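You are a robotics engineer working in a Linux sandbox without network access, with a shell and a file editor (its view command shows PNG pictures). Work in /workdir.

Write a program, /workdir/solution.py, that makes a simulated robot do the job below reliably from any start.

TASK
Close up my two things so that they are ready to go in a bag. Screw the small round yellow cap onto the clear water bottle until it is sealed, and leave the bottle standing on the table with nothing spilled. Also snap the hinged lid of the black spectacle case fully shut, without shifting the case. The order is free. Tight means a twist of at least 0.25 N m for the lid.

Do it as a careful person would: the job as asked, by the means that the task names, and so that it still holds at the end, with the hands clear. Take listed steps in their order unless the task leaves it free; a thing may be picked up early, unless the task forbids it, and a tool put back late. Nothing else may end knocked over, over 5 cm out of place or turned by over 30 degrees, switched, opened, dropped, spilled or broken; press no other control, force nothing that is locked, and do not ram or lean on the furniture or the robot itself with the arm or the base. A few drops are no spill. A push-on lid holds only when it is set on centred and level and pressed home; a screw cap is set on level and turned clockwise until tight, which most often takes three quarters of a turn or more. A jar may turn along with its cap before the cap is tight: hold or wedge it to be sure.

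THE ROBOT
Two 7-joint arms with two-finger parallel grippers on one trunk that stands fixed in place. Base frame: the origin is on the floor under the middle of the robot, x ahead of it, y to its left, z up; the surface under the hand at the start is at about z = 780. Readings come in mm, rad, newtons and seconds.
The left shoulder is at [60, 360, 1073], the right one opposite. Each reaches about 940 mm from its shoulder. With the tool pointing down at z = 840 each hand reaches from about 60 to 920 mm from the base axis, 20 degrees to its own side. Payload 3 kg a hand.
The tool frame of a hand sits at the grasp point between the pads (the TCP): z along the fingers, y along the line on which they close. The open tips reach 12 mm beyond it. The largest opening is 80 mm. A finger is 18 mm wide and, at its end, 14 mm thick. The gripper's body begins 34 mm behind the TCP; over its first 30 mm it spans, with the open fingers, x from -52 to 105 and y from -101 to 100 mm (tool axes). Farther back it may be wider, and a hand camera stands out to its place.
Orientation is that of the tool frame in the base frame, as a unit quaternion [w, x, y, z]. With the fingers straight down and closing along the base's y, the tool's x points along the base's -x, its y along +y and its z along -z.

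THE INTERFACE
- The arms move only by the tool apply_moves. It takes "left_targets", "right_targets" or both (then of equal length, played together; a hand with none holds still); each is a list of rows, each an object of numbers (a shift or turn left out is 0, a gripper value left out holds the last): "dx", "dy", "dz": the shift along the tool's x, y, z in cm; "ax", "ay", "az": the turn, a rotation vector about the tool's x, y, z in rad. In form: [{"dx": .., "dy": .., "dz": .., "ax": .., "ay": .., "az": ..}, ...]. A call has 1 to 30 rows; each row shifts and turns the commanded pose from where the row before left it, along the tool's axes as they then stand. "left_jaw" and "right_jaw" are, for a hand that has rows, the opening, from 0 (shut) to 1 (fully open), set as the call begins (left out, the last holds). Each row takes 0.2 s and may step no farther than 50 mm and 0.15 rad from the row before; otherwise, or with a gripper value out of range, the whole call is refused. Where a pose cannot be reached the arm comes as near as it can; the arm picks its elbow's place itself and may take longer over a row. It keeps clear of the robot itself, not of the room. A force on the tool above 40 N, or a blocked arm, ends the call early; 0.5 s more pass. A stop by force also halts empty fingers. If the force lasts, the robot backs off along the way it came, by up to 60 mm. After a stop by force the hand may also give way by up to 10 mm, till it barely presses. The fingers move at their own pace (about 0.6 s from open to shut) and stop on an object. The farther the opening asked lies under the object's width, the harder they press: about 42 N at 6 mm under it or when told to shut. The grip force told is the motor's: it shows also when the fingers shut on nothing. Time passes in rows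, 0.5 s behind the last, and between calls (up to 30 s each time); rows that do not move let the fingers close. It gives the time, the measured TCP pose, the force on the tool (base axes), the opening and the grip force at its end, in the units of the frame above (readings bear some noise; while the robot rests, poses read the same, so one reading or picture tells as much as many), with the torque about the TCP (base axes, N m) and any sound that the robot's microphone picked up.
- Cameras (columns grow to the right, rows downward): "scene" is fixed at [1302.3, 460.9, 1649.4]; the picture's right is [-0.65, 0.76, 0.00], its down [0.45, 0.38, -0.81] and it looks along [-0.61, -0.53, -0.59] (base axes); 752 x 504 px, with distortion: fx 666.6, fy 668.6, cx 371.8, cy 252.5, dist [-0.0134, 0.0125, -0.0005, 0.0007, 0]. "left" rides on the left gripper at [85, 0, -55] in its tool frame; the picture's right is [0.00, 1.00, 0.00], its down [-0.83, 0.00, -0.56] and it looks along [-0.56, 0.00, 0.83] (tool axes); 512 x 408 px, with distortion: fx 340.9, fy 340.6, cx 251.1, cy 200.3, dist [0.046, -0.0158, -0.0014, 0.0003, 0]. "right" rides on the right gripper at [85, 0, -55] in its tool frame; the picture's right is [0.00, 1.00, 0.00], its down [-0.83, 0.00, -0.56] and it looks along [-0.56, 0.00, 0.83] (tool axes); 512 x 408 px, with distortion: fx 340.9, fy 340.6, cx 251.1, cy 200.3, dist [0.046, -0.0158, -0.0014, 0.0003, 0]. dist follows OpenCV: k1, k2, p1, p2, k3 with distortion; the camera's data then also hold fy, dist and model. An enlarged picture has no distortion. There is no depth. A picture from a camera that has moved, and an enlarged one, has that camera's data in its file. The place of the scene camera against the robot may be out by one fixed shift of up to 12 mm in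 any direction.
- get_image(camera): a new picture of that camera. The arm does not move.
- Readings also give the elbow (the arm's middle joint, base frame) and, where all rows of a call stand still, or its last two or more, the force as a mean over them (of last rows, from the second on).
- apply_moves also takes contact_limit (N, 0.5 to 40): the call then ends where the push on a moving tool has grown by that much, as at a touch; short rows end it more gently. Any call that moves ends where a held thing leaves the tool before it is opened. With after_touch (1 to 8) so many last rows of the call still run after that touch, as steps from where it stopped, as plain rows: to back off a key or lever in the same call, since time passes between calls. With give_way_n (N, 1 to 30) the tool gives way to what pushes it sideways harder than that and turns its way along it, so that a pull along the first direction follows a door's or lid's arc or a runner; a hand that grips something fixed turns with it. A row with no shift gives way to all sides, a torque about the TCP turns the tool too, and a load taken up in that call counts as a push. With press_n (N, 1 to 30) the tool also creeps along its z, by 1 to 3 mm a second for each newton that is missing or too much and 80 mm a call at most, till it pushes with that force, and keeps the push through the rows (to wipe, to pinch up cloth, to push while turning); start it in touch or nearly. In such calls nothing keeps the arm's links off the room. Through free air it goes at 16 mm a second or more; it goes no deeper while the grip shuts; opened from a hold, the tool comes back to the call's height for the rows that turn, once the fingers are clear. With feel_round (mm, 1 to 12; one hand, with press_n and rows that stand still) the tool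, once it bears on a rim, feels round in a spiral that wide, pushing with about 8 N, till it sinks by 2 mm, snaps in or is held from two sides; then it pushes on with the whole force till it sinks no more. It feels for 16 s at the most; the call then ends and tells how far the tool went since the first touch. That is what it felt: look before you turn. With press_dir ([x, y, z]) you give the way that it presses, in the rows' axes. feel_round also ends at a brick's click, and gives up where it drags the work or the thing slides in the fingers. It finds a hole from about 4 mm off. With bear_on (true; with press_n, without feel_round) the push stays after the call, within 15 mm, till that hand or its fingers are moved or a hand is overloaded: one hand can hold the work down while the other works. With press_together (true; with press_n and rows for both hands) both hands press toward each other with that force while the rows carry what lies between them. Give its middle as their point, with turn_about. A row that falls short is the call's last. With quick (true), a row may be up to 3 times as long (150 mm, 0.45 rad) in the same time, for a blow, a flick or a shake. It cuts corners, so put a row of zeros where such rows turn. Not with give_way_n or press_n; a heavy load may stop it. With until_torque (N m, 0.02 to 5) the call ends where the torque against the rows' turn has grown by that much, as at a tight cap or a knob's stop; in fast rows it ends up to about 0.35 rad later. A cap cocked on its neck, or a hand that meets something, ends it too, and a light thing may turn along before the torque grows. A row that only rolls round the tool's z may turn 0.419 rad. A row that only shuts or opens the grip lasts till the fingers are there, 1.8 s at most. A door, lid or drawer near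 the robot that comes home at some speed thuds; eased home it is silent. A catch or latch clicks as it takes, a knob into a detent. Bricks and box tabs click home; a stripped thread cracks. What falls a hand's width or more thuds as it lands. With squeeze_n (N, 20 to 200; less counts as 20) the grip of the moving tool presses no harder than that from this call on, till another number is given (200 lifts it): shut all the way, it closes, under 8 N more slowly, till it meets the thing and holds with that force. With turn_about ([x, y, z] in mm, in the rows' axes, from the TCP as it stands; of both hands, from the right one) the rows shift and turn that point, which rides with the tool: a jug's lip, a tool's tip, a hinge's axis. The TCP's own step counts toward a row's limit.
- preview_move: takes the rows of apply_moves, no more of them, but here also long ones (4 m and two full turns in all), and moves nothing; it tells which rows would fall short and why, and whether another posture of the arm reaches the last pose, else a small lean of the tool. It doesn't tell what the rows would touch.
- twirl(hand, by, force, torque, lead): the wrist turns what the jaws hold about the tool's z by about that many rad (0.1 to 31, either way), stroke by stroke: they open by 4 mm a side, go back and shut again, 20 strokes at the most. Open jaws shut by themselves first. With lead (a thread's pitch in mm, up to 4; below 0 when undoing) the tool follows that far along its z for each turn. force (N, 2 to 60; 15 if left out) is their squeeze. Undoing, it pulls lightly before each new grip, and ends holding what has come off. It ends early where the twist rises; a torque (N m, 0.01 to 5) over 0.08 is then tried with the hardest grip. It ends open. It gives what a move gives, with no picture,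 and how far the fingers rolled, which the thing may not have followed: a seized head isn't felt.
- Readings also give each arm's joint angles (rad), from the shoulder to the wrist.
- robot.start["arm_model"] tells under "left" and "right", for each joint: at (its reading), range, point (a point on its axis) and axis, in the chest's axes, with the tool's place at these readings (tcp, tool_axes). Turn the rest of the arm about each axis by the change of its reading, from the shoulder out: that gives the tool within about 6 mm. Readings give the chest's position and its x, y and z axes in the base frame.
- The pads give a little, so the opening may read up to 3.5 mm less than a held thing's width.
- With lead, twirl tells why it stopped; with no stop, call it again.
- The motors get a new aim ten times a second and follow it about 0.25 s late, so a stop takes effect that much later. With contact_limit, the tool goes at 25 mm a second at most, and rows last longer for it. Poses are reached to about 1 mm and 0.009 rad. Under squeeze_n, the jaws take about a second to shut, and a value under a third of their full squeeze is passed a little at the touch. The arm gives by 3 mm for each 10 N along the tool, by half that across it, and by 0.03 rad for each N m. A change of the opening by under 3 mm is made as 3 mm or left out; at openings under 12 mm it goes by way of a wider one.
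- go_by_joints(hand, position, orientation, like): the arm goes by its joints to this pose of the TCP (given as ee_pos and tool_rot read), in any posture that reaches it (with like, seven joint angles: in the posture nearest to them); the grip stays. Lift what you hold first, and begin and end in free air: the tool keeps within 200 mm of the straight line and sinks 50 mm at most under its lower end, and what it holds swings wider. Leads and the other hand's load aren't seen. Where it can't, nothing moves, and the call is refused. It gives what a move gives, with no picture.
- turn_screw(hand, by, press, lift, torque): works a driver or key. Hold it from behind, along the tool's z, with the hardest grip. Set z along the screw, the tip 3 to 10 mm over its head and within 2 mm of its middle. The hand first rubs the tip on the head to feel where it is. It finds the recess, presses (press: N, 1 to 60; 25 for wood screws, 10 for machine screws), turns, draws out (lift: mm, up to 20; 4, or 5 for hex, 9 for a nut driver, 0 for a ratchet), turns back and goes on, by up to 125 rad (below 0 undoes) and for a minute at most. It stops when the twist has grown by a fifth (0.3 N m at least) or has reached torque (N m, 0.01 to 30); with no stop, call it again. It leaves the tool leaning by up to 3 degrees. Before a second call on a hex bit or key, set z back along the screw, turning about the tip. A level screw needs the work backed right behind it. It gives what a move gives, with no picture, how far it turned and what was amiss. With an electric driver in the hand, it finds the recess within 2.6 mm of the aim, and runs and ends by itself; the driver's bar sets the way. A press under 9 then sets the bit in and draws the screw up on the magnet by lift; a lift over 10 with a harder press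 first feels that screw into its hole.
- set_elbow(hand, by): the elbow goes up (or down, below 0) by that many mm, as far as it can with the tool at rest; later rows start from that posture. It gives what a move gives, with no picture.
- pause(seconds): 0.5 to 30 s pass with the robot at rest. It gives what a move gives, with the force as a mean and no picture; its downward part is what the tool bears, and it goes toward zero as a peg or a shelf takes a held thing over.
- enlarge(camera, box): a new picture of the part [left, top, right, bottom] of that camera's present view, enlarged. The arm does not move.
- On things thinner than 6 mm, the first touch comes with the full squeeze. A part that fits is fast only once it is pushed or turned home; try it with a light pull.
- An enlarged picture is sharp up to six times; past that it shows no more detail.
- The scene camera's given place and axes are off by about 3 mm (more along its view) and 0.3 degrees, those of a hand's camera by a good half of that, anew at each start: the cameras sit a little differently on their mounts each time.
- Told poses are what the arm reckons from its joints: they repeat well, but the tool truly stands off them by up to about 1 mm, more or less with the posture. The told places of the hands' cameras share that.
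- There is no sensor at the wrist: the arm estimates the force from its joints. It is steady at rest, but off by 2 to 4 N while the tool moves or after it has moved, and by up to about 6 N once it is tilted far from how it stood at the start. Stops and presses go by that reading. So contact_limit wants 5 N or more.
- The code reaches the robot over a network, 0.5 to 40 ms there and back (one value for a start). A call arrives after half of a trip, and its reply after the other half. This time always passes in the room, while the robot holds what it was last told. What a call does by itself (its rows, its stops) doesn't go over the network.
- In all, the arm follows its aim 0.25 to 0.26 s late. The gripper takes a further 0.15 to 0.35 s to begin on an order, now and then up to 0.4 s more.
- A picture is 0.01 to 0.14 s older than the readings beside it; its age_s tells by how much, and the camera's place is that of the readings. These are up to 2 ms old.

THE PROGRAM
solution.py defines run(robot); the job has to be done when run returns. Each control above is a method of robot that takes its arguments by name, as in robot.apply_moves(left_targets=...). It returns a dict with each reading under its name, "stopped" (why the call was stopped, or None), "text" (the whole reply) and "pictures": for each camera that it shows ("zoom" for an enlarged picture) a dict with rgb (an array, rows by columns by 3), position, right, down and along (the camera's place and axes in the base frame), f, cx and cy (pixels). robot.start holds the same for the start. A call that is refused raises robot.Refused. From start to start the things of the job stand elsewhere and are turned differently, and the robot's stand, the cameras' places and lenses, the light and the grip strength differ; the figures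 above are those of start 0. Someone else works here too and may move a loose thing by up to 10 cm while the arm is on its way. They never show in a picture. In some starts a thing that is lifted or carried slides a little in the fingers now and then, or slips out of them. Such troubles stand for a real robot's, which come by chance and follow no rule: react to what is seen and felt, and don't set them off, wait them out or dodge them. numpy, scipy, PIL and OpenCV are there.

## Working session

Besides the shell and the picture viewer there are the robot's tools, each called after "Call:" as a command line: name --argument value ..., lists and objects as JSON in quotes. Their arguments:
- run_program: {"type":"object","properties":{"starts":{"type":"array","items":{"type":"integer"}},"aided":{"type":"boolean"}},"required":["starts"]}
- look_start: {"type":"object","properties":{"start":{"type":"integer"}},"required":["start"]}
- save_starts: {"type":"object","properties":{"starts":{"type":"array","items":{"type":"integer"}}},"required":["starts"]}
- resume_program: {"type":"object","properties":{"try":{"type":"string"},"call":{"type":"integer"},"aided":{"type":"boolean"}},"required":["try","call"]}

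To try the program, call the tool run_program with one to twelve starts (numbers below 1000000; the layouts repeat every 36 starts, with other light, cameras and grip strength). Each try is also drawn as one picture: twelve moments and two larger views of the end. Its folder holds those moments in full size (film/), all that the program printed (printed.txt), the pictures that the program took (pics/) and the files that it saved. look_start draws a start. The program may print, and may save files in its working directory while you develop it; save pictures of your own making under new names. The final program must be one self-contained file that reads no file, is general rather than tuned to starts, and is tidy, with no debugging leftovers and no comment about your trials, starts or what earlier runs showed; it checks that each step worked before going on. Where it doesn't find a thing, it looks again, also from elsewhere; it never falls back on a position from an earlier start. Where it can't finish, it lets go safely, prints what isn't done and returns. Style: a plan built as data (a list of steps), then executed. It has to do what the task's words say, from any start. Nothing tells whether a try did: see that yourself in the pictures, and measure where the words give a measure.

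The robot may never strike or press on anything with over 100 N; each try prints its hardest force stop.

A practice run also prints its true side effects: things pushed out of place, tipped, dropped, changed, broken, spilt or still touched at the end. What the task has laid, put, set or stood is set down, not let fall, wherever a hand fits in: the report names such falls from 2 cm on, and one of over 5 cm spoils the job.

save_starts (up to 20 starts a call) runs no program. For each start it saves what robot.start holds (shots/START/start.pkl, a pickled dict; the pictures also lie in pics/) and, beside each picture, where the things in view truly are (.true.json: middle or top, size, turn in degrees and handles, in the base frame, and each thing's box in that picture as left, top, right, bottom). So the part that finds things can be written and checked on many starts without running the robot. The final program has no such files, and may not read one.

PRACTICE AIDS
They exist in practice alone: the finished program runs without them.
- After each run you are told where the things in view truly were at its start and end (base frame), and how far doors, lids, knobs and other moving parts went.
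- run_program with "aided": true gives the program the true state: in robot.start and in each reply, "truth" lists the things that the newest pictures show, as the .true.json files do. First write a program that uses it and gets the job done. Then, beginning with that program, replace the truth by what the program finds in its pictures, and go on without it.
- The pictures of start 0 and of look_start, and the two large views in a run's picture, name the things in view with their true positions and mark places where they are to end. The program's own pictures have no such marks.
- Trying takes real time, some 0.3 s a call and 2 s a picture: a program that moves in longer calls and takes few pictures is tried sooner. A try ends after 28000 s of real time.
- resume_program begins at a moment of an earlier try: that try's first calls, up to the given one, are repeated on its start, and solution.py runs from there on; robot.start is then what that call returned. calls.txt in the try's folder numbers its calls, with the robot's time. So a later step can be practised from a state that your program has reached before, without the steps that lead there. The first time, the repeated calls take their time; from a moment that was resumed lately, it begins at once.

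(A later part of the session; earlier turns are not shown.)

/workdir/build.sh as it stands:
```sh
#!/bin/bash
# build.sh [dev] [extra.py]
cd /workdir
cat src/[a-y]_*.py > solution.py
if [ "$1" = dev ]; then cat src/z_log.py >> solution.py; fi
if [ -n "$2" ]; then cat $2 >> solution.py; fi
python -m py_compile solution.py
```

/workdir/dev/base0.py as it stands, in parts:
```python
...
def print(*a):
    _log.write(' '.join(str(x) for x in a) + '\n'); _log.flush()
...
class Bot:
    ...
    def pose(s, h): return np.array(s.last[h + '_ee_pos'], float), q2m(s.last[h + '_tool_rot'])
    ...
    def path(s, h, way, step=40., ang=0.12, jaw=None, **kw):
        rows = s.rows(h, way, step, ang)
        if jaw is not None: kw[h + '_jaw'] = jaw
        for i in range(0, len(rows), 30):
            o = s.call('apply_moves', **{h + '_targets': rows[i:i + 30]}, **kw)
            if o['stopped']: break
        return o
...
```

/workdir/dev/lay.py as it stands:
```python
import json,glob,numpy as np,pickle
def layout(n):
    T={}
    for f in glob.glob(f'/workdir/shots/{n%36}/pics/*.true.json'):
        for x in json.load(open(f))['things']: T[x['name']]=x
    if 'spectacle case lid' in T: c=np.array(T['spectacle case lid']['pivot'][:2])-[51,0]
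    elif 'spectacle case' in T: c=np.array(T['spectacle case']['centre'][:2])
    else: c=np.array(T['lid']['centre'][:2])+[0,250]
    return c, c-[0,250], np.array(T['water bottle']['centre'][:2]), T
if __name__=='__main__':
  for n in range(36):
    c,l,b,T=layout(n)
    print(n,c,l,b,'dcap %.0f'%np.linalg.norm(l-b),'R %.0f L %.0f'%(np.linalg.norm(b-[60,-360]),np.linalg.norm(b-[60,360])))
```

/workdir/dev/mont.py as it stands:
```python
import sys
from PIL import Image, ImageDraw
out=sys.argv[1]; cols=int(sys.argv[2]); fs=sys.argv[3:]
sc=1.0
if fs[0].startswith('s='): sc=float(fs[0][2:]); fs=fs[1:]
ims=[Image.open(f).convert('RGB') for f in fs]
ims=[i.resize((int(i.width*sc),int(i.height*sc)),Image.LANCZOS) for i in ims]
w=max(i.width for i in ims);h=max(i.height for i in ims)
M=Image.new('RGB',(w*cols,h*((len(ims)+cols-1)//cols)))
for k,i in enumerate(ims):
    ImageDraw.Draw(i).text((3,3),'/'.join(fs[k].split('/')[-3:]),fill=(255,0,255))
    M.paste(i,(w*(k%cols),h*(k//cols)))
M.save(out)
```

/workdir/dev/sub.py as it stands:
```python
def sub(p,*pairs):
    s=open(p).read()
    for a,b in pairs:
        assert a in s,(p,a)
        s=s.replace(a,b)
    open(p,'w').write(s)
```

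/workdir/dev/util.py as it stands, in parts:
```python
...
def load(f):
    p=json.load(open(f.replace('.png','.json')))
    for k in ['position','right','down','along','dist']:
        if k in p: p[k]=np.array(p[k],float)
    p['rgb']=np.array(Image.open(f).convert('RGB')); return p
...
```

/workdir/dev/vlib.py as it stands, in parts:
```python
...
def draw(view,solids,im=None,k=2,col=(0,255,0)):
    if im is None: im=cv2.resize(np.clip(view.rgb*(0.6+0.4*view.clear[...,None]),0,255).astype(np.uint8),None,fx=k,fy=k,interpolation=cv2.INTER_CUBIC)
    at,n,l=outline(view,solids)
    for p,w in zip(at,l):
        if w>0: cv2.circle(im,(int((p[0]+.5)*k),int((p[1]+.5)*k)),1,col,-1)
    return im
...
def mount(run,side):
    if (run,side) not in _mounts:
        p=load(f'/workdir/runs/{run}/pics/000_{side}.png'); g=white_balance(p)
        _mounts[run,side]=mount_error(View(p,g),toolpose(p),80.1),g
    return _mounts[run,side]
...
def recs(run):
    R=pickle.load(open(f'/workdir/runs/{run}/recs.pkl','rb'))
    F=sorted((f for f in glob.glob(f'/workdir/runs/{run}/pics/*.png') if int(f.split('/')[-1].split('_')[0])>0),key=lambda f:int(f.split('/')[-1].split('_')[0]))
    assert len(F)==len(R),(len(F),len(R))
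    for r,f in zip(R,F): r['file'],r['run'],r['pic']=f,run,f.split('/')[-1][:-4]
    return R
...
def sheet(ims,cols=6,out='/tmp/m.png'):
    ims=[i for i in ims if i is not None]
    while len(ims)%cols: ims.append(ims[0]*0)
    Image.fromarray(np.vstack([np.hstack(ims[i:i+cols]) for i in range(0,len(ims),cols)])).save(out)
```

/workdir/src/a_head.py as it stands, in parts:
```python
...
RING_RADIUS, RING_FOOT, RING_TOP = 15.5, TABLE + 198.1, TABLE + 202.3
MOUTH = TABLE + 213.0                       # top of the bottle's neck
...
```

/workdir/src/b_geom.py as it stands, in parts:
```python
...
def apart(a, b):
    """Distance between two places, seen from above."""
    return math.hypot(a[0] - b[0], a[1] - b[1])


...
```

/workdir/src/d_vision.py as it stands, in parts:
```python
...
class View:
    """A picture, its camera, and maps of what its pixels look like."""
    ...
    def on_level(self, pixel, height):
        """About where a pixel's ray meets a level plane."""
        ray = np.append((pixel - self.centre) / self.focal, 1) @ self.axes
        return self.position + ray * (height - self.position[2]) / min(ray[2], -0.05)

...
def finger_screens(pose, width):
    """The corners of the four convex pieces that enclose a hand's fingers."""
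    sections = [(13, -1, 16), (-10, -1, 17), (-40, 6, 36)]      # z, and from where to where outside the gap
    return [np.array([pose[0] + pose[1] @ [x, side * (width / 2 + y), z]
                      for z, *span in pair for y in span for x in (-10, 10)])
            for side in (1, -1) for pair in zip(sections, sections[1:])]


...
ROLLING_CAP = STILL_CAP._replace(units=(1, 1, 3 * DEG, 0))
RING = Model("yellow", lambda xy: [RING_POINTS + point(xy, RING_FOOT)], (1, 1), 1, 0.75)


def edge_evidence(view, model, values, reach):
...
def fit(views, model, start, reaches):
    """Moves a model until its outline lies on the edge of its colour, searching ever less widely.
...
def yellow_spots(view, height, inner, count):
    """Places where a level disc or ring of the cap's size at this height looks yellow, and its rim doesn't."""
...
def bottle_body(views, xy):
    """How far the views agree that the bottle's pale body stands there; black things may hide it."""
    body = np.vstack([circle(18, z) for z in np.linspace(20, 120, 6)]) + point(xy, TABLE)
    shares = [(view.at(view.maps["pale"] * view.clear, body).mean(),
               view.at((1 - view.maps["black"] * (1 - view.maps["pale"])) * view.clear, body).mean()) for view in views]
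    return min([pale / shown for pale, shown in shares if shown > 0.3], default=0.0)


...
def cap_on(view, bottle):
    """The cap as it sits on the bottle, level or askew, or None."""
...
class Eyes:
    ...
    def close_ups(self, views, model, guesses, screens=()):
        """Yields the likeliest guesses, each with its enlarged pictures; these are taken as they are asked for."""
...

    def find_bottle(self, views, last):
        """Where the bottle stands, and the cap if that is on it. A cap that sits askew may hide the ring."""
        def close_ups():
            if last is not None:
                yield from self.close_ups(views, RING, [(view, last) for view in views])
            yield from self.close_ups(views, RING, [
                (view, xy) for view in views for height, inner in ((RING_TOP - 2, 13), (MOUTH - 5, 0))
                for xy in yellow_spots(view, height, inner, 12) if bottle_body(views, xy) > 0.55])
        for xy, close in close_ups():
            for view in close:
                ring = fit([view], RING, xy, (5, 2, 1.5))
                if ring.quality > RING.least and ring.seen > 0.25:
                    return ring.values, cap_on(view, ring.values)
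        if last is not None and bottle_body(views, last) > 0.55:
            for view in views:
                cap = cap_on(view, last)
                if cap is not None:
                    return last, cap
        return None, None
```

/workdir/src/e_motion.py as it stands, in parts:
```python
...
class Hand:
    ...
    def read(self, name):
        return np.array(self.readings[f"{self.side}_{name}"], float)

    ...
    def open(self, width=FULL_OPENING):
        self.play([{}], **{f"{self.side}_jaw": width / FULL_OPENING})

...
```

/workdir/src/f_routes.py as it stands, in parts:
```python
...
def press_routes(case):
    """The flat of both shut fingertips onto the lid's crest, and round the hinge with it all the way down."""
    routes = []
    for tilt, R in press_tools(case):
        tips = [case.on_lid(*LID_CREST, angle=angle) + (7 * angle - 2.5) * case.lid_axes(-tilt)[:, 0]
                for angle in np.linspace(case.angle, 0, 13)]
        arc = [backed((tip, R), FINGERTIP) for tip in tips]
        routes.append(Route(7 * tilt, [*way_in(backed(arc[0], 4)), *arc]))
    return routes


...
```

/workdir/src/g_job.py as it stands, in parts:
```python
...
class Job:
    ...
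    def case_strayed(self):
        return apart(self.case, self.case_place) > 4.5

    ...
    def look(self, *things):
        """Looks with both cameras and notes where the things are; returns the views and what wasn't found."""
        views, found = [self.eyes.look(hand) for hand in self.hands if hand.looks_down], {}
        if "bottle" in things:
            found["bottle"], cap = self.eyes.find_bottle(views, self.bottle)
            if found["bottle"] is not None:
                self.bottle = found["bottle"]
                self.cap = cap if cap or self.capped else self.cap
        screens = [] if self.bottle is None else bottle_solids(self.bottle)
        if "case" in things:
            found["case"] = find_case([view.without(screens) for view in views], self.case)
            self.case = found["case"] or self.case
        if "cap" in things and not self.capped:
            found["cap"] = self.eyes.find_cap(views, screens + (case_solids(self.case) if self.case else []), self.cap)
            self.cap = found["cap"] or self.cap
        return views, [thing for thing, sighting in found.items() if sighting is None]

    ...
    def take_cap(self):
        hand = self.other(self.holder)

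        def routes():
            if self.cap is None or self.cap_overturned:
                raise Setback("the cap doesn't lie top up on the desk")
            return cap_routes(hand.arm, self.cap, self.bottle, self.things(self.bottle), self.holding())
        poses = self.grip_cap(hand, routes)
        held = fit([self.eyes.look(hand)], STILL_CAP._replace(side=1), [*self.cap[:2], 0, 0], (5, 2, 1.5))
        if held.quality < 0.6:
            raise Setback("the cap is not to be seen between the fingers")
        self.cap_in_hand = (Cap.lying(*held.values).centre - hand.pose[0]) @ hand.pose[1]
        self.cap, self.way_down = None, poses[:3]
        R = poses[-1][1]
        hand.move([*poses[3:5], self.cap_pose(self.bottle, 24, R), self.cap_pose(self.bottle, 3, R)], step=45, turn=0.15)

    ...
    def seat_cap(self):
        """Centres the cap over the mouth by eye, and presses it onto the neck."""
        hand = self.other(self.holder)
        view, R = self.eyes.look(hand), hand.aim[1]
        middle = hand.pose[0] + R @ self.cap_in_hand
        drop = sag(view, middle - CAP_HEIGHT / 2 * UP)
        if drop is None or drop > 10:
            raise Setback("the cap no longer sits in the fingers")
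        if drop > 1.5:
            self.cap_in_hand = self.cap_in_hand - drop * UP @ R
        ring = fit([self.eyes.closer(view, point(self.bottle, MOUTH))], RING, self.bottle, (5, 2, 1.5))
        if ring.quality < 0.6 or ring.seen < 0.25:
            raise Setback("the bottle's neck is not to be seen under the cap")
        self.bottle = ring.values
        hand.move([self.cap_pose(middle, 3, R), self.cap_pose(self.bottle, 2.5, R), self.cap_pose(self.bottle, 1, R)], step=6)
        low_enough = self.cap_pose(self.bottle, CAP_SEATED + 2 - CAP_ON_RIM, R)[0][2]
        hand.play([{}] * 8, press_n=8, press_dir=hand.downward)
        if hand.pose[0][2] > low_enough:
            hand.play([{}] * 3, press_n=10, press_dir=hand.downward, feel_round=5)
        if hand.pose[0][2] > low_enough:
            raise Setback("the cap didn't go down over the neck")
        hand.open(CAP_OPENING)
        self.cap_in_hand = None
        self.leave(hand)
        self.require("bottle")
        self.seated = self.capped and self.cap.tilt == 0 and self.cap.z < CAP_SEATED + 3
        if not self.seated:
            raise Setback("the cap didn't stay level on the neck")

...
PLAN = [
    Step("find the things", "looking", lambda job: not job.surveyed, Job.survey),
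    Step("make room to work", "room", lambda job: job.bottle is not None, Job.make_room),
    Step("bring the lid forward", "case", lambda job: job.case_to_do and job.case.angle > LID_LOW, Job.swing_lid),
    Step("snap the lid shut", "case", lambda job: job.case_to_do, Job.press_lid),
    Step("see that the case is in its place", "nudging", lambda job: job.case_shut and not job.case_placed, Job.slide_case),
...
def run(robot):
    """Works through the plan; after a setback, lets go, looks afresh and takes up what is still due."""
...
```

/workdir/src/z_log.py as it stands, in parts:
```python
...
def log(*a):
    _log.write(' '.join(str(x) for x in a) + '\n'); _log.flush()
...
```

Call:
run_program --starts '[3033,3035,3040,3045,3047,3048,3052,3069,3071,3076,3081,3083]'

```text
start 3033: the program ran to its end; ended at 154 s after 141 calls; force stops 0; side effects: none; picture: runs/078_start3033/film.png
truly, at the start (base frame, mm): water bottle middle [616.0, 81.0, 886.0], turned -115.0 degrees; spectacle case lid middle [765.0, 266.0, 848.0], turned to 100.0 degrees (shut 0.0, open 100.0); spectacle case middle [690.0, 266.0, 790.0], turned -90.0 degrees
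truly, at the end (base frame, mm): water bottle middle [614.0, 79.0, 886.0], turned -116.0 degrees; spectacle case lid middle [691.0, 266.0, 817.0], turned to -0.0 degrees (shut 0.0, open 100.0); lid middle [614.0, 79.0, 990.0], turned -11.0 degrees
truly, parts that move: spectacle case lid turns from 0 (shut) to 100 (open) degrees: 100 at the start, -0 to 100 on the way, -0 at the end; poetry book cover turns from 0 (shut) to 180 (open) degrees: -0 at the start, -0 to -0 on the way, -0 at the end; left table drawer slides from 0 (shut) to 330 (open) mm: 0 at the start, 0 to 0 on the way, 0 at the end; middle table drawer slides from 0 (shut) to 330 (open) mm: 0 at the start, 0 to 0 on the way, 0 at the end
Done: the case is snapped shut, and the cap is tight at 0.46 N m.

start 3035: the program ran to its end; ended at 157 s after 143 calls; force stops 0; side effects: none; picture: runs/078_start3035/film.png
truly, at the start (base frame, mm): water bottle middle [708.0, 29.0, 886.0], turned 140.0 degrees; spectacle case lid middle [780.0, 200.0, 848.0], turned to 100.0 degrees (shut 0.0, open 100.0)
truly, at the end (base frame, mm): water bottle middle [705.0, 27.0, 886.0], turned 129.0 degrees; spectacle case lid middle [707.0, 199.0, 817.0], turned to -0.0 degrees (shut 0.0, open 100.0)
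truly, parts that move: spectacle case lid turns from 0 (shut) to 100 (open) degrees: 100 at the start, -0 to 100 on the way, -0 at the end; poetry book cover turns from 0 (shut) to 180 (open) degrees: -0 at the start, -0 to -0 on the way, -0 at the end; left table drawer slides from 0 (shut) to 330 (open) mm: 0 at the start, 0 to 0 on the way, 0 at the end; middle table drawer slides from 0 (shut) to 330 (open) mm: 0 at the start, 0 to 0 on the way, 0 at the end; kitchen scale tare button slides from 0 (shut) to 2 (open) mm: -0 at the start, -0 to -0 on the way, -0 at the end
Done: the case is snapped shut, and the cap is tight at 0.66 N m.

start 3040: the program ran to its end; ended at 169 s after 148 calls; force stops 0; side effects: none; picture: runs/078_start3040/film.png
truly, at the start (base frame, mm): water bottle middle [621.0, 82.0, 886.0], turned -86.0 degrees; spectacle case lid middle [765.0, 223.0, 848.0], turned to 100.0 degrees (shut 0.0, open 100.0)
truly, at the end (base frame, mm): water bottle middle [622.0, 83.0, 886.0], turned -103.0 degrees; spectacle case lid middle [695.0, 224.0, 817.0], turned to -0.0 degrees (shut 0.0, open 100.0); lid middle [622.0, 83.0, 990.0], turned -27.0 degrees
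truly, parts that move: spectacle case lid turns from 0 (shut) to 100 (open) degrees: 100 at the start, -0 to 100 on the way, -0 at the end; poetry book cover turns from 0 (shut) to 180 (open) degrees: -0 at the start, -0 to -0 on the way, -0 at the end; left table drawer slides from 0 (shut) to 330 (open) mm: 0 at the start, 0 to 0 on the way, 0 at the end; middle table drawer slides from 0 (shut) to 330 (open) mm: 0 at the start, 0 to 0 on the way, 0 at the end; kitchen scale tare button slides from 0 (shut) to 2 (open) mm: -0 at the start, -0 to -0 on the way, -0 at the end
Done: the case is snapped shut, and the cap is tight at 0.41 N m.

start 3045: the program ran to its end; ended at 181 s after 146 calls; force stops 0; side effects: none; picture: runs/078_start3045/film.png
truly, at the start (base frame, mm): water bottle middle [705.0, -121.0, 886.0], turned -77.0 degrees; spectacle case lid middle [815.0, 245.0, 848.0], turned to 100.0 degrees (shut 0.0, open 100.0); spectacle case middle [740.0, 245.0, 790.0], turned -90.0 degrees
truly, at the end (base frame, mm): water bottle middle [703.0, -123.0, 886.0], turned -92.0 degrees; spectacle case lid middle [747.0, 245.0, 817.0], turned to -0.0 degrees (shut 0.0, open 100.0); lid middle [703.0, -123.0, 990.0], turned -23.0 degrees
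truly, parts that move: spectacle case lid turns from 0 (shut) to 100 (open) degrees: 100 at the start, -0 to 100 on the way, -0 at the end; poetry book cover turns from 0 (shut) to 180 (open) degrees: -0 at the start, -0 to -0 on the way, -0 at the end; left table drawer slides from 0 (shut) to 330 (open) mm: 0 at the start, 0 to 0 on the way, 0 at the end; middle table drawer slides from 0 (shut) to 330 (open) mm: 0 at the start, 0 to 0 on the way, 0 at the end; kitchen scale tare button slides from 0 (shut) to 2 (open) mm: -0 at the start, -0 to -0 on the way, -0 at the end
Done: the case is snapped shut, and the cap is tight at 0.59 N m.

start 3047: the program ran to its end; ended at 161 s after 141 calls; force stops 0; side effects: none; picture: runs/078_start3047/film.png
truly, at the start (base frame, mm): water bottle middle [631.0, -152.0, 886.0], turned -8.0 degrees; spectacle case lid middle [815.0, 19.0, 848.0], turned to 100.0 degrees (shut 0.0, open 100.0); spectacle case middle [740.0, 19.0, 790.0], turned -90.0 degrees
truly, at the end (base frame, mm): water bottle middle [629.0, -152.0, 886.0], turned -11.0 degrees; spectacle case lid middle [748.0, 18.0, 817.0], turned to -0.0 degrees (shut 0.0, open 100.0); lid middle [629.0, -152.0, 990.0], turned 11.0 degrees
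truly, parts that move: spectacle case lid turns from 0 (shut) to 100 (open) degrees: 100 at the start, -0 to 100 on the way, -0 at the end; poetry book cover turns from 0 (shut) to 180 (open) degrees: -0 at the start, -0 to -0 on the way, -0 at the end; middle table drawer slides from 0 (shut) to 330 (open) mm: 0 at the start, 0 to 0 on the way, 0 at the end; left table drawer slides from 0 (shut) to 330 (open) mm: 0 at the start, 0 to 0 on the way, 0 at the end; kitchen scale tare button slides from 0 (shut) to 2 (open) mm: -0 at the start, -0 to -0 on the way, -0 at the end
Done: the case is snapped shut, and the cap is tight at 0.48 N m.

start 3048: the program ran to its end; ended at 176 s after 149 calls; force stops 0; side effects: none; picture: runs/078_start3048/film.png
truly, at the start (base frame, mm): water bottle middle [749.0, 25.0, 886.0], turned -171.0 degrees; spectacle case lid middle [765.0, 352.0, 848.0], turned to 100.0 degrees (shut 0.0, open 100.0); lid middle [690.0, 102.0, 786.0], turned -90.0 degrees
truly, at the end (base frame, mm): water bottle middle [751.0, 26.0, 886.0], turned -167.0 degrees; spectacle case lid middle [690.0, 351.0, 817.0], turned to -0.0 degrees (shut 0.0, open 100.0)
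truly, parts that move: spectacle case lid turns from 0 (shut) to 100 (open) degrees: 100 at the start, -0 to 100 on the way, -0 at the end; poetry book cover turns from 0 (shut) to 180 (open) degrees: -0 at the start, -0 to -0 on the way, -0 at the end; left table drawer slides from 0 (shut) to 330 (open) mm: 0 at the start, 0 to 0 on the way, 0 at the end; kitchen scale tare button slides from 0 (shut) to 2 (open) mm: -0 at the start, -0 to -0 on the way, -0 at the end; spray bottle trigger turns from 0 (shut) to 20 (open) degrees: -0 at the start, -0 to -0 on the way, -0 at the end; middle table drawer slides from 0 (shut) to 330 (open) mm: 0 at the start, 0 to 0 on the way, 0 at the end
Done: the case is snapped shut, and the cap is tight at 0.55 N m.

start 3052: the program ran to its end; ended at 155 s after 143 calls; force stops 0; side effects: none; picture: runs/078_start3052/film.png
truly, at the start (base frame, mm): water bottle middle [702.0, -6.0, 886.0], turned -136.0 degrees; spectacle case lid middle [853.0, 150.0, 848.0], turned to 100.0 degrees (shut 0.0, open 100.0)
truly, at the end (base frame, mm): water bottle middle [702.0, -7.0, 886.0], turned -137.0 degrees; spectacle case lid middle [783.0, 150.0, 817.0], turned to -0.0 degrees (shut 0.0, open 100.0)
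truly, parts that move: spectacle case lid turns from 0 (shut) to 100 (open) degrees: 100 at the start, -0 to 100 on the way, -0 at the end; poetry book cover turns from 0 (shut) to 180 (open) degrees: -0 at the start, -0 to -0 on the way, -0 at the end; left table drawer slides from 0 (shut) to 330 (open) mm: 0 at the start, 0 to 0 on the way, 0 at the end; middle table drawer slides from 0 (shut) to 330 (open) mm: 0 at the start, 0 to 0 on the way, 0 at the end; kitchen scale tare button slides from 0 (shut) to 2 (open) mm: -0 at the start, -0 to -0 on the way, -0 at the end; spray bottle trigger turns from 0 (shut) to 20 (open) degrees: -0 at the start, -0 to -0 on the way, -0 at the end
Done: the case is snapped shut, and the cap is tight at 0.39 N m.

start 3069: the program ran to its end; ended at 157 s after 141 calls; force stops 0; side effects: none; picture: runs/078_start3069/film.png
truly, at the start (base frame, mm): water bottle middle [616.0, 81.0, 886.0], turned -115.0 degrees; spectacle case lid middle [765.0, 266.0, 848.0], turned to 100.0 degrees (shut 0.0, open 100.0); lid middle [690.0, 16.0, 786.0], turned -90.0 degrees; spectacle case middle [690.0, 266.0, 790.0], turned -90.0 degrees
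truly, at the end (base frame, mm): water bottle middle [617.0, 82.0, 886.0], turned -114.0 degrees; spectacle case lid middle [692.0, 266.0, 817.0], turned to -0.0 degrees (shut 0.0, open 100.0); lid middle [617.0, 82.0, 990.0], turned -17.0 degrees
truly, parts that move: spectacle case lid turns from 0 (shut) to 100 (open) degrees: 100 at the start, -0 to 100 on the way, -0 at the end; poetry book cover turns from 0 (shut) to 180 (open) degrees: -0 at the start, -0 to -0 on the way, -0 at the end; left table drawer slides from 0 (shut) to 330 (open) mm: 0 at the start, 0 to 0 on the way, 0 at the end; middle table drawer slides from 0 (shut) to 330 (open) mm: 0 at the start, 0 to 0 on the way, 0 at the end; kitchen scale tare button slides from 0 (shut) to 2 (open) mm: -0 at the start, -0 to -0 on the way, -0 at the end
Done: the case is snapped shut, and the cap is tight at 0.45 N m.

start 3071: the program ran to its end; ended at 155 s after 143 calls; force stops 0; side effects: none; picture: runs/078_start3071/film.png
truly, at the start (base frame, mm): water bottle middle [708.0, 29.0, 886.0], turned 140.0 degrees; spectacle case lid middle [780.0, 200.0, 848.0], turned to 100.0 degrees (shut 0.0, open 100.0); spectacle case middle [705.0, 200.0, 790.0], turned -90.0 degrees
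truly, at the end (base frame, mm): water bottle middle [706.0, 26.0, 886.0], turned 120.0 degrees; spectacle case lid middle [711.0, 200.0, 817.0], turned to -0.0 degrees (shut 0.0, open 100.0)
truly, parts that move: spectacle case lid turns from 0 (shut) to 100 (open) degrees: 100 at the start, -0 to 100 on the way, -0 at the end; poetry book cover turns from 0 (shut) to 180 (open) degrees: -0 at the start, -0 to -0 on the way, -0 at the end; left table drawer slides from 0 (shut) to 330 (open) mm: 0 at the start, 0 to 0 on the way, 0 at the end; middle table drawer slides from 0 (shut) to 330 (open) mm: 0 at the start, 0 to 0 on the way, 0 at the end; kitchen scale tare button slides from 0 (shut) to 2 (open) mm: -0 at the start, -0 to -0 on the way, -0 at the end
Done: the case is snapped shut, and the cap is tight at 0.59 N m.

start 3076: the program ran to its end; ended at 164 s after 143 calls; force stops 0; side effects: none; picture: runs/078_start3076/film.png
truly, at the start (base frame, mm): water bottle middle [621.0, 82.0, 886.0], turned -86.0 degrees; spectacle case lid middle [765.0, 223.0, 848.0], turned to 100.0 degrees (shut 0.0, open 100.0); lid middle [690.0, -27.0, 786.0], turned -90.0 degrees
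truly, at the end (base frame, mm): water bottle middle [622.0, 83.0, 886.0], turned -91.0 degrees; spectacle case lid middle [694.0, 223.0, 817.0], turned to -0.0 degrees (shut 0.0, open 100.0); lid middle [622.0, 83.0, 990.0], turned -14.0 degrees
truly, parts that move: spectacle case lid turns from 0 (shut) to 100 (open) degrees: 100 at the start, -0 to 100 on the way, -0 at the end; poetry book cover turns from 0 (shut) to 180 (open) degrees: -0 at the start, -0 to -0 on the way, -0 at the end; left table drawer slides from 0 (shut) to 330 (open) mm: 0 at the start, 0 to 0 on the way, 0 at the end; middle table drawer slides from 0 (shut) to 330 (open) mm: 0 at the start, 0 to 0 on the way, 0 at the end; kitchen scale tare button slides from 0 (shut) to 2 (open) mm: -0 at the start, -0 to -0 on the way, -0 at the end
Done: the case is snapped shut, and the cap is tight at 0.47 N m.

start 3081: the program ran to its end; ended at 214 s after 189 calls; force stops 0; side effects: none; picture: runs/078_start3081/film.png
truly, at the start (base frame, mm): water bottle middle [705.0, -121.0, 886.0], turned -77.0 degrees; spectacle case lid middle [815.0, 245.0, 848.0], turned to 100.0 degrees (shut 0.0, open 100.0)
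truly, at the end (base frame, mm): water bottle middle [703.0, -125.0, 886.0], turned -137.0 degrees; spectacle case lid middle [743.0, 244.0, 817.0], turned to -0.0 degrees (shut 0.0, open 100.0); lid middle [703.0, -125.0, 990.0], turned -67.0 degrees
truly, parts that move: spectacle case lid turns from 0 (shut) to 100 (open) degrees: 100 at the start, -0 to 100 on the way, -0 at the end; poetry book cover turns from 0 (shut) to 180 (open) degrees: -0 at the start, -0 to -0 on the way, -0 at the end; left table drawer slides from 0 (shut) to 330 (open) mm: 0 at the start, 0 to 0 on the way, 0 at the end; middle table drawer slides from 0 (shut) to 330 (open) mm: 0 at the start, 0 to 0 on the way, 0 at the end; kitchen scale tare button slides from 0 (shut) to 2 (open) mm: -0 at the start, -0 to -0 on the way, -0 at the end
Could not screw the cap tight: the cap didn't come down tight.
Done: the case is snapped shut, and the cap is tight at 0.57 N m.

start 3083: the program ran to its end; ended at 149 s after 141 calls; force stops 0; side effects: none; picture: runs/078_start3083/film.png
truly, at the start (base frame, mm): water bottle middle [631.0, -152.0, 886.0], turned -8.0 degrees; spectacle case lid middle [815.0, 19.0, 848.0], turned to 100.0 degrees (shut 0.0, open 100.0); spectacle case middle [740.0, 19.0, 790.0], turned -90.0 degrees; lid middle [740.0, -231.0, 786.0], turned -90.0 degrees
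truly, at the end (base frame, mm): water bottle middle [630.0, -153.0, 886.0], turned -11.0 degrees; spectacle case lid middle [744.0, 17.0, 817.0], turned to -0.0 degrees (shut 0.0, open 100.0); lid middle [630.0, -153.0, 990.0], turned 3.0 degrees
truly, parts that move: spectacle case lid turns from 0 (shut) to 100 (open) degrees: 100 at the start, -0 to 100 on the way, -0 at the end; poetry book cover turns from 0 (shut) to 180 (open) degrees: -0 at the start, -0 to -0 on the way, -0 at the end; middle table drawer slides from 0 (shut) to 330 (open) mm: 0 at the start, 0 to 0 on the way, 0 at the end; left table drawer slides from 0 (shut) to 330 (open) mm: 0 at the start, 0 to 0 on the way, 0 at the end; kitchen scale tare button slides from 0 (shut) to 2 (open) mm: -0 at the start, -0 to -0 on the way, -0 at the end
Done: the case is snapped shut, and the cap is tight at 0.49 N m.
```

```bash
cd /workdir; python dev/sm.py 078 | cut -c1-260; python dev/tw.py 078 | grep 3081; for s in 3045 3047 3071; do echo $s; sed '/STEP hold/q' runs/078_start$s/log.txt | grep -E "STEP|LOOK|press_n|squeeze" | sed -E "s/bottle \[.*//; s/'press_dir': \[[^]]*\]//; s/q \[.*//" | cut -c1-150; done
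```

```text
3033 L9 snap :click lh31.5/19.1 lh31.2/32.0 z992.1 z991.1 twTrue z987.2
3035 L11 snap :click lh30.4/19.4 lh30.4/31.3 z993.1 z993.3 twTrue z989.8
3040 L16 snap :click lh30.8/16.8 lh30.4/40.5 z992.2 z991.3 twTrue z987.8
3045 L21 snap :click rh30.8/18.3 rh30.8/35.1 feel z992.6 z992.5 twTrue z989.7
3047 L23 snap :click lh30.9/18.0 lh30.4/35.4 z993.0 z993.0 twTrue z990.0
3048 L24 snap :click rh30.7/17.4 rh30.6/29.3 feel z992.6 z992.6 twTrue z989.8
3052 L28 snap :click lh30.5/16.3 lh30.4/26.5 z991.8 z992.3 twTrue z988.9
3069 L9 snap :click lh30.8/16.9 lh30.6/34.0 z992.1 z991.8 twTrue z988.5
3071 L11 snap :click lh31.2/19.1 lh30.6/22.6 z993.2 z993.2 twTrue z989.4
3076 L16 snap :click lh30.5/16.9 lh30.4/27.8 feel z992.2 z991.0 twTrue z988.2
3081 L21 snap :click rh31.6/16.7 rh31.6/27.3 z992.8 z993.0 twTrue [Could not screw the cap tight: the cap didn't come down tight.] lh30.8/16.2 lh30.8/27.8 z990.5 twTrue z990.1
3083 L23 snap :click lh30.8/19.1 lh30.8/31.6 z993.0 z993.1 twTrue z990.2
3081 g 28.1 n 42 zero 0.17 run 0.05+-0.13 last [0.22, 0.05, 0.31, 0.48, 0.22, 0.44] Fmax 7 []
3081 g 27.8 n 3 zero -0.24 run 0.24+-0.00 last [0.22, 0.47, 0.58] Fmax 4 []
3045
STEP find the things
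  LOOK ('bottle', 'case', 'cap') missing [] case [736.6 246.1  -0.2 100.1] 
STEP make room to work
STEP bring the lid forward
  LOOK ('case', 'bottle') missing [] case [736.9 244.    0.7 102.9] 
  LOOK ('case',) missing [] case [739.9 244.7   0.  100.8] 
    25.1 l apply_moves {'left_targets': 1, 'left_jaw': 0.0, 'squeeze_n': 30} tcp [820.9 246.2 873.5] w 6.0 g 33.4 F [ 0.3 -0.8  3.6] 
  LOOK ('case',) missing [] case [732.4 244.7  -0.   54.2] 
STEP snap the lid shut
  LOOK ('case', 'bottle') missing [] case [738.  242.8  -0.1  50.3] 
  LOOK ('case',) missing [] case [737.6 242.2   0.6  50.7] 
    53.8 l apply_moves {'left_targets': 4, 'press_n': 8, } tcp [694.2 243.1 833.6] w 0.0 g 27.6 F [-1.3  0.8 10.5] 
  LOOK ('case',) missing [] case [745.1 242.5  -0.6   0. ] 
STEP see that the case is in its place
  LOOK ('case', 'bottle') missing [] case [741.1 243.8   1.6   0. ] 
STEP make room for the bottle
STEP hold the bottle
3047
STEP find the things
  LOOK ('bottle', 'case', 'cap') missing [] case [736.8  18.9   0.1  99.2] 
STEP make room to work
STEP bring the lid forward
  LOOK ('case', 'bottle') missing [] case [739.1  21.    0.1 100.2] 
  LOOK ('case',) missing [] case [738.9  20.5   0.1 100.8] 
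    20.8 l apply_moves {'left_targets': 1, 'left_jaw': 0.0, 'squeeze_n': 30} tcp [812.8  46.3 877.6] w 6.1 g 32.6 F [-0.2  1.1  3.6] 
  LOOK ('case',) missing [] case [736.2  20.1  -1.6  52.4] 
STEP snap the lid shut
  LOOK ('case', 'bottle') missing [] case [738.4  19.2   0.   51.5] 
  LOOK ('case',) missing [] case [738.4  20.3   0.9  53.1] 
    49.4 l apply_moves {'left_targets': 4, 'press_n': 8, } tcp [693.   18.8 832.8] w 0.0 g 25.0 F [-0.1  2.3  7.2] 
  LOOK ('case',) missing [] case [743.7  16.9   0.6   0. ] 
STEP see that the case is in its place
  LOOK ('case', 'bottle') missing [] case [742.8  18.6   2.1   0. ] 
STEP make room for the bottle
STEP hold the bottle
3071
STEP find the things
  LOOK ('bottle', 'case', 'cap') missing [] case [702.1 200.9  -0.4  99.5] 
STEP make room to work
STEP bring the lid forward
  LOOK ('case', 'bottle') missing [] case [705.5 199.5   0.1 100.6] 
  LOOK ('case',) missing [] case [705.  198.4  -0.1 100.8] 
    19.6 l apply_moves {'left_targets': 1, 'left_jaw': 0.0, 'squeeze_n': 30} tcp [788.3 199.9 875. ] w 6.3 g 23.8 F [ 0.8 -0.7  2.3] 
  LOOK ('case',) missing [] case [702.8 201.2  -0.1  53.7] 
STEP snap the lid shut
  LOOK ('case', 'bottle') missing [] case [706.  198.8   0.2  52.3] 
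  LOOK ('case',) missing [] case [706.  198.9   0.4  52.4] 
    44.7 l apply_moves {'left_targets': 4, 'press_n': 8, } tcp [663.7 197.9 835.1] w 0.0 g 19.0 F [-1.7  0.7  8.5] 
  LOOK ('case',) missing [] case [708.2 200.1  -0.2   0. ] 
STEP see that the case is in its place
  LOOK ('case', 'bottle') missing [] case [706.7 199.1   1.5   0. ] 
STEP make room for the bottle
STEP hold the bottle
```

```bash
cd /workdir && cat > dev/cs.py <<'E'
# case shift: true (from the reports) against what the looks gave
import re,glob,sys,numpy as np
sys.path.insert(0,'/workdir/dev')
from lay import layout
T={3033:(1,0),3035:(2,-1),3040:(5,1),3045:(7,0),3047:(8,-1),3048:(0,-1),3052:(5,0),3069:(2,0),3071:(6,0),3076:(4,0),3081:(3,-1),3083:(4,-2),2049:(4,0),2050:(2,0),2051:(3,0),2017:(3,-1),2020:(0,0),2026:(0,0),2028:(2,1),2034:(4,-1),2041:(1,0),2042:(0,1),2043:(0,0),2044:(1,1),2045:(1,0),2046:(3,0),2047:(3,0),2048:(3,-1),2032:(4,0),2033:(3,0),2035:(3,0),2036:(2,0),2037:(2,0),2038:(1,0),2039:(0,2),2040:(5,-1),2024:(2,1),2025:(2,1),2027:(3,0),2029:(3,1),2030:(0,0),2031:(2,0),2016:(4,-1),2018:(3,0),2019:(2,-1),2021:(3,-1),2022:(1,-1),2023:(0,0)}
rows=[]
for n,t in T.items():
    d=glob.glob(f'/workdir/runs/07[2-68]_start{n}')[0]; S={}; step=''
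    for l in open(d+'/log.txt'):
        if l.startswith('STEP'): step=l[5:13]
        m=re.search(r"LOOK \((.*?)\) missing (\[.*?\]) case \[ *(\S+) +(\S+) +(\S+) +([^\]\s]+)",l)
        if m and 'case' in m.group(1) and 'case' not in m.group(2): S.setdefault(step,[]).append(np.array(m.groups()[2:],float))
        if step=='see that' and 'press_n' in l: S['slid']=1
    c=np.array(layout(n%36)[0][:2]); t=np.array(t)
    e=lambda v,off=0:v[:2]-c-off
    rows.append((n,'slid' in S,t,e(S['find the'][0]),e(S['bring th'][0]),e(S['bring th'][1]),e(S['bring th'][-1]),e(S['snap the'][0]),e(S['snap the'][-1],t),e(S['see that'][0],t),e(S['check th'][-1],t),S['snap the'][0][3]))
np.set_printoptions(precision=1,suppress=True)
print('slid:',[r[0] for r in rows if r[1]]); rows=[r for r in rows if not r[1]]
for i,name in enumerate(['true shift','first lookout','over (home)','near','lookout after swing','over before press','lookout after press','close after press','final lookout'],2):
    a=np.array([r[i] for r in rows]); print('%-22s'%name,a.mean(0),a.std(0),np.abs(a).max(0))
for name,i,j in (('lookout-lookout',8,3),('close-home',9,4),('close-near',9,5),('final-lookout',10,3)):
    a=np.array([r[i]-r[j] for r in rows]); print('%-22s'%name,a.mean(0),a.std(0),np.abs(a).max(0))
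t=np.array([r[2][0] for r in rows])
for name,i in (('home err',4),('lookout after swing',6),('before press',7)): print(name,np.corrcoef(t,[r[i][0] for r in rows])[0,1].round(2))
print('angle',np.corrcoef(t,[r[11] for r in rows])[0,1].round(2))
E
python dev/cs.py
```

```text
slid: [3048, 2020, 2044, 2039, 2023]
true shift             [ 2.8 -0.2] [1.8 0.7] [8 2]
first lookout          [-1.6 -0.1] [1.5 1.1] [4.4 3.2]
over (home)            [-0.5 -0.5] [1.  1.5] [3.1 3.2]
near                   [-0.1 -0.9] [0.9 1.4] [2.1 3.6]
lookout after swing    [-0.2 -0.1] [2.9 1.6] [7.8 5.3]
over before press      [-0.2 -0.2] [1.8 1.2] [4.1 3.3]
lookout after press    [-1.8 -0.3] [1.9 1.4] [6.8 3.7]
close after press      [-1.2 -0.2] [1.7 1.1] [5.9 3.1]
final lookout          [-1.6 -0.5] [1.8 1.5] [4.7 4.8]
lookout-lookout        [-0.2 -0.1] [0.9 1.4] [4.3 4.1]
close-home             [-0.6  0.3] [1.3 1. ] [4.8 3. ]
close-near             [-1.   0.7] [1.4 1. ] [5.8 3.1]
final-lookout          [ 0.  -0.3] [0.7 1.5] [1.9 5.2]
home err 0.1
lookout after swing -0.04
before press 0.36
angle -0.72
```

```bash
cd /workdir && grep -B4 "didn't come down" runs/078_start3081/log.txt | sed -E 's/q \[[^]]*\]//; s/case \[[^]]*\]//' | cut -c1-200; python - <<'E'
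exec(open('/workdir/dev/vlib.py').read())
R=recs('078_start3081'); S=[r for r in R if r['step'].startswith('screw')]
print([(r['pic'],r['name']) for r in S])
import subprocess
z=[r['file'] for r in S if r['name']=='enlarge']
subprocess.run(['python','dev/mont.py','/tmp/m.png','4','s=0.7']+z[:4])
E
```

```text
     wound True
   160.3 l apply_moves {'left_targets': 3} tcp [ 710.4  -87.2 1068. ] w 52.3 g 0.1 F [-0.4  0.5  0.2]  Tz 0.11 -0.27
  LOOK ('bottle',) missing []  bottle [ 856.3 -524. ] cap None cpu 0.5
  cpu 0.9
PRINT Could not screw the cap tight: the cap didn't come down tight.
[('095_left', 'get_image'), ('096_zoom', 'enlarge'), ('168_left', 'get_image'), ('169_zoom', 'enlarge'), ('170_zoom', 'enlarge'), ('195_right', 'get_image'), ('196_zoom', 'enlarge'), ('206_right', 'get_image'), ('207_zoom', 'enlarge')]
```

View /tmp/m.png

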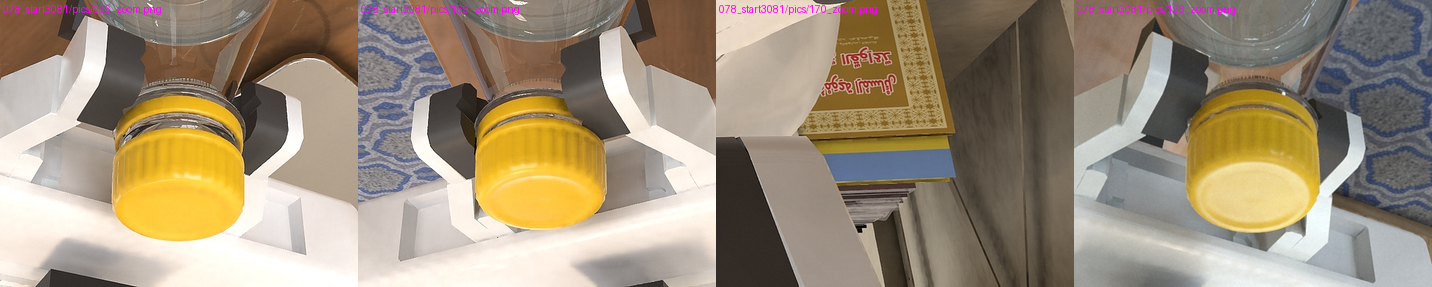

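```bash
cd /workdir; cat > /tmp/rq.py <<'E'
exec(open('/workdir/dev/vlib.py').read())
import re
def zview(r):
    e,g=mount(r['run'],r['cam']); pose,width,_=r['hands'][r['cam']]
    return View(load(r['file']),g,pose[1]@e,finger_screens(pose,width))
first,held,other=[],[],[]
for d in sorted(glob.glob('/workdir/runs/07[3-68]_start*')):
    run=d.split('/')[-1]; n=int(run.split('start')[1])
    try: R=recs(run)
    except Exception as e: continue
    Z=[r for r in R if r['name']=='enlarge']
    b=layout(n%36)[2]
    f=fit([zview(Z[0])],RING,b[:2],(5,2,1.5)); first.append((f.quality,f.seen,n))
    for r in Z:
        v=zview(r); xy=v.on_level(np.array(v.rgb.shape[1::-1])/2,RING_FOOT+2)[:2]
        if r['step'].startswith(('screw','set the')):
            f=fit([v],RING,xy,(5,2,1.5)); held.append((round(f.quality,2),round(f.seen,2),n,r['pic']))
        elif r['step'].startswith(('check','put the')):
            f=fit([v],RING,xy,(5,2,1.5)); other.append((round(f.quality,2),round(f.seen,2),n,r['pic']))
a=np.array(first); print('first',len(a),np.sort(a[:,0])[:5].round(2).tolist(),np.sort(a[:,1])[:5].round(2).tolist())
fl=lambda L:[(float(a),float(b),c,d) for a,b,c,d in L]
print('held',len(held),fl(sorted(held)[:10])); print('other',len(other),fl(sorted(other)[:4]),fl(sorted(other,key=lambda h:h[1])[:4]))
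E
OMP_NUM_THREADS=1 python /tmp/rq.py
```

```text
first 42 [0.0, 0.0, 0.97, 1.0, 1.0] [0.0, 0.0, 1.0, 1.0, 1.0]
held 171 [(0.0, 1.0, 2039, '090_zoom'), (0.0, 1.0, 3047, '084_zoom'), (0.06, 1.0, 2027, '083_zoom'), (0.06, 1.0, 3035, '082_zoom'), (0.08, 1.0, 3071, '082_zoom'), (0.58, 1.0, 3052, '082_zoom'), (0.62, 0.98, 3076, '083_zoom'), (0.64, 1.0, 2026, '116_zoom'), (0.64, 1.0, 2029, '127_zoom'), (0.64, 1.0, 2040, '085_zoom')]
other 134 [(0.96, 1.0, 2017, '224_zoom'), (0.97, 1.0, 2020, '257_zoom'), (0.97, 1.0, 2024, '220_zoom'), (0.97, 1.0, 2029, '218_zoom')] [(1.0, 1.0, 2024, '210_zoom'), (1.0, 1.0, 2024, '216_zoom'), (0.97, 1.0, 2024, '220_zoom'), (1.0, 1.0, 2024, '251_zoom')]
```

```bash
cd /workdir && cat > /tmp/rq2.py <<'E'
exec(open('/tmp/rq.py').read().split('first,held')[0])
rows=[]
for d in sorted(glob.glob('/workdir/runs/07[3-68]_start*')):
    run=d.split('/')[-1]; n=int(run.split('start')[1]); R=recs(run)
    L=open(d+'/log.txt').read().split('STEP set the cap')[1]
    xy=np.array(re.search(r'bottle \[ *(\S+) +([^\]\s]+)',L).groups(),float)
    Z=[r for r in R if r['name']=='enlarge' and r['step'].startswith(('screw','set the'))][:4]
    for k,r in enumerate(Z):
        v=zview(r); f=fit([v],RING,xy,(5,2,1.5)); rows.append((f.quality,f.seen,k,n,r,v,f.values,apart(f.values,xy)))
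for k in range(4): print(k,np.sort([r[0] for r in rows if r[2]==k])[:9].round(2).tolist())
rows.sort(key=lambda r:r[0]); ims=[]
for q,s,k,n,r,v,xy,d in rows[:8]:
    im=draw(v,RING.solids(xy),k=1); im=cv2.resize(im,(360,287)); cv2.putText(im,f'{n} k{k} q{q:.2f} d{d:.1f}',(3,14),0,.5,(255,0,255)); ims.append(im)
sheet(ims,4)
E
OMP_NUM_THREADS=1 python /tmp/rq2.py
```

```text
0 [0.94, 0.97, 0.97, 0.97, 0.98, 1.0, 1.0, 1.0, 1.0]
1 [0.97, 0.99, 0.99, 1.0, 1.0, 1.0, 1.0, 1.0, 1.0]
2 [0.94, 0.96, 0.97, 0.97, 0.98, 0.99, 0.99, 0.99, 0.99]
3 [0.75, 0.75, 0.89, 0.89, 0.92, 0.94, 0.97, 0.97, 0.98]
```

View /tmp/m.png

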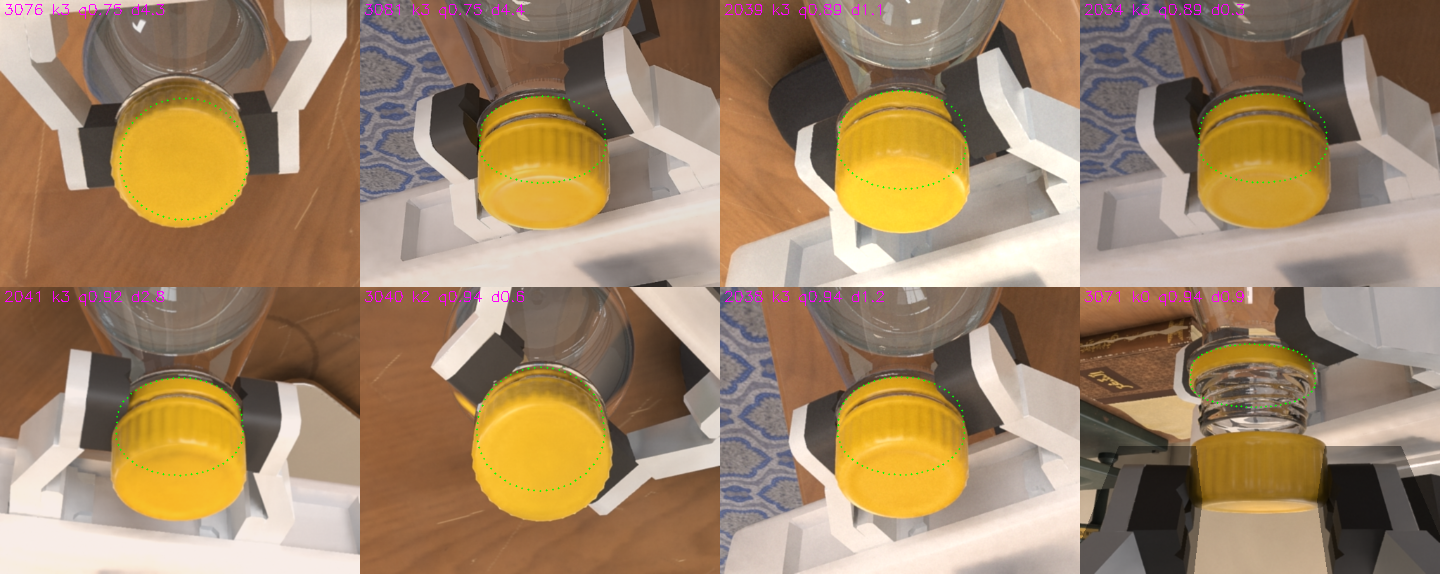

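```bash
cd /workdir && python - <<'E'
import sys; sys.path.insert(0,'dev')
from sub import sub
s=open('src/d_vision.py').read()
i=s.index("    def find_bottle(self, views, last):")
s=s[:i]+'''    def find_bottle(self, views, last, held):
        """Where the bottle stands, and the cap if that is on it. A finger or a cap that sits askew may hide the ring."""
        def by_ring(guesses, quality, seen):
            for xy, close in self.close_ups(views, RING, guesses):
                for view in close:
                    ring = fit([view], RING, xy, (5, 2, 1.5))
                    if ring.quality > quality and ring.seen > seen:
                        yield ring.values, cap_on(view, ring.values)

        def sightings():
            if last is not None:
                yield from by_ring([(view, last) for view in views], PARTLY_HIDDEN if held else RING.least, 0.25)
            if not held:
                yield from by_ring([(view, xy) for view in views for height, inner in ((RING_TOP - 2, 13), (MOUTH - 5, 0))
                                    for xy in yellow_spots(view, height, inner, 12) if bottle_body(views, xy) > 0.55], 0.85, 0.8)
            if held or (last is not None and bottle_body(views, last) > 0.55):
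                yield from ((last, cap) for cap in (cap_on(view, last) for view in views) if cap)
        return next(sightings(), (None, None))


'''
open('src/d_vision.py','w').write(s)
sub('src/d_vision.py',("""(1, 1), 1, 0.75)
""","""(1, 1), 1, 0.75)
PARTLY_HIDDEN = 0.6                         # the least quality for a thing that fingers are holding
"""))
sub('src/g_job.py',("self.eyes.find_bottle(views, self.bottle)","self.eyes.find_bottle(views, self.bottle, self.holder is not None)"),
("if held.quality < 0.6:","if held.quality < PARTLY_HIDDEN:"),("if ring.quality < 0.6 or","if ring.quality < PARTLY_HIDDEN or"),
("self.case_place) > 4.5","self.case_place) > 4"))
sub('src/f_routes.py',("(7 * angle - 2.5)","(10 * angle - 3.5)"))
E
cat > /tmp/x5.py <<'E'
PLAN[:] = PLAN[:4]
E
./build.sh dev /tmp/x5.py
```

```text
(no output)
```

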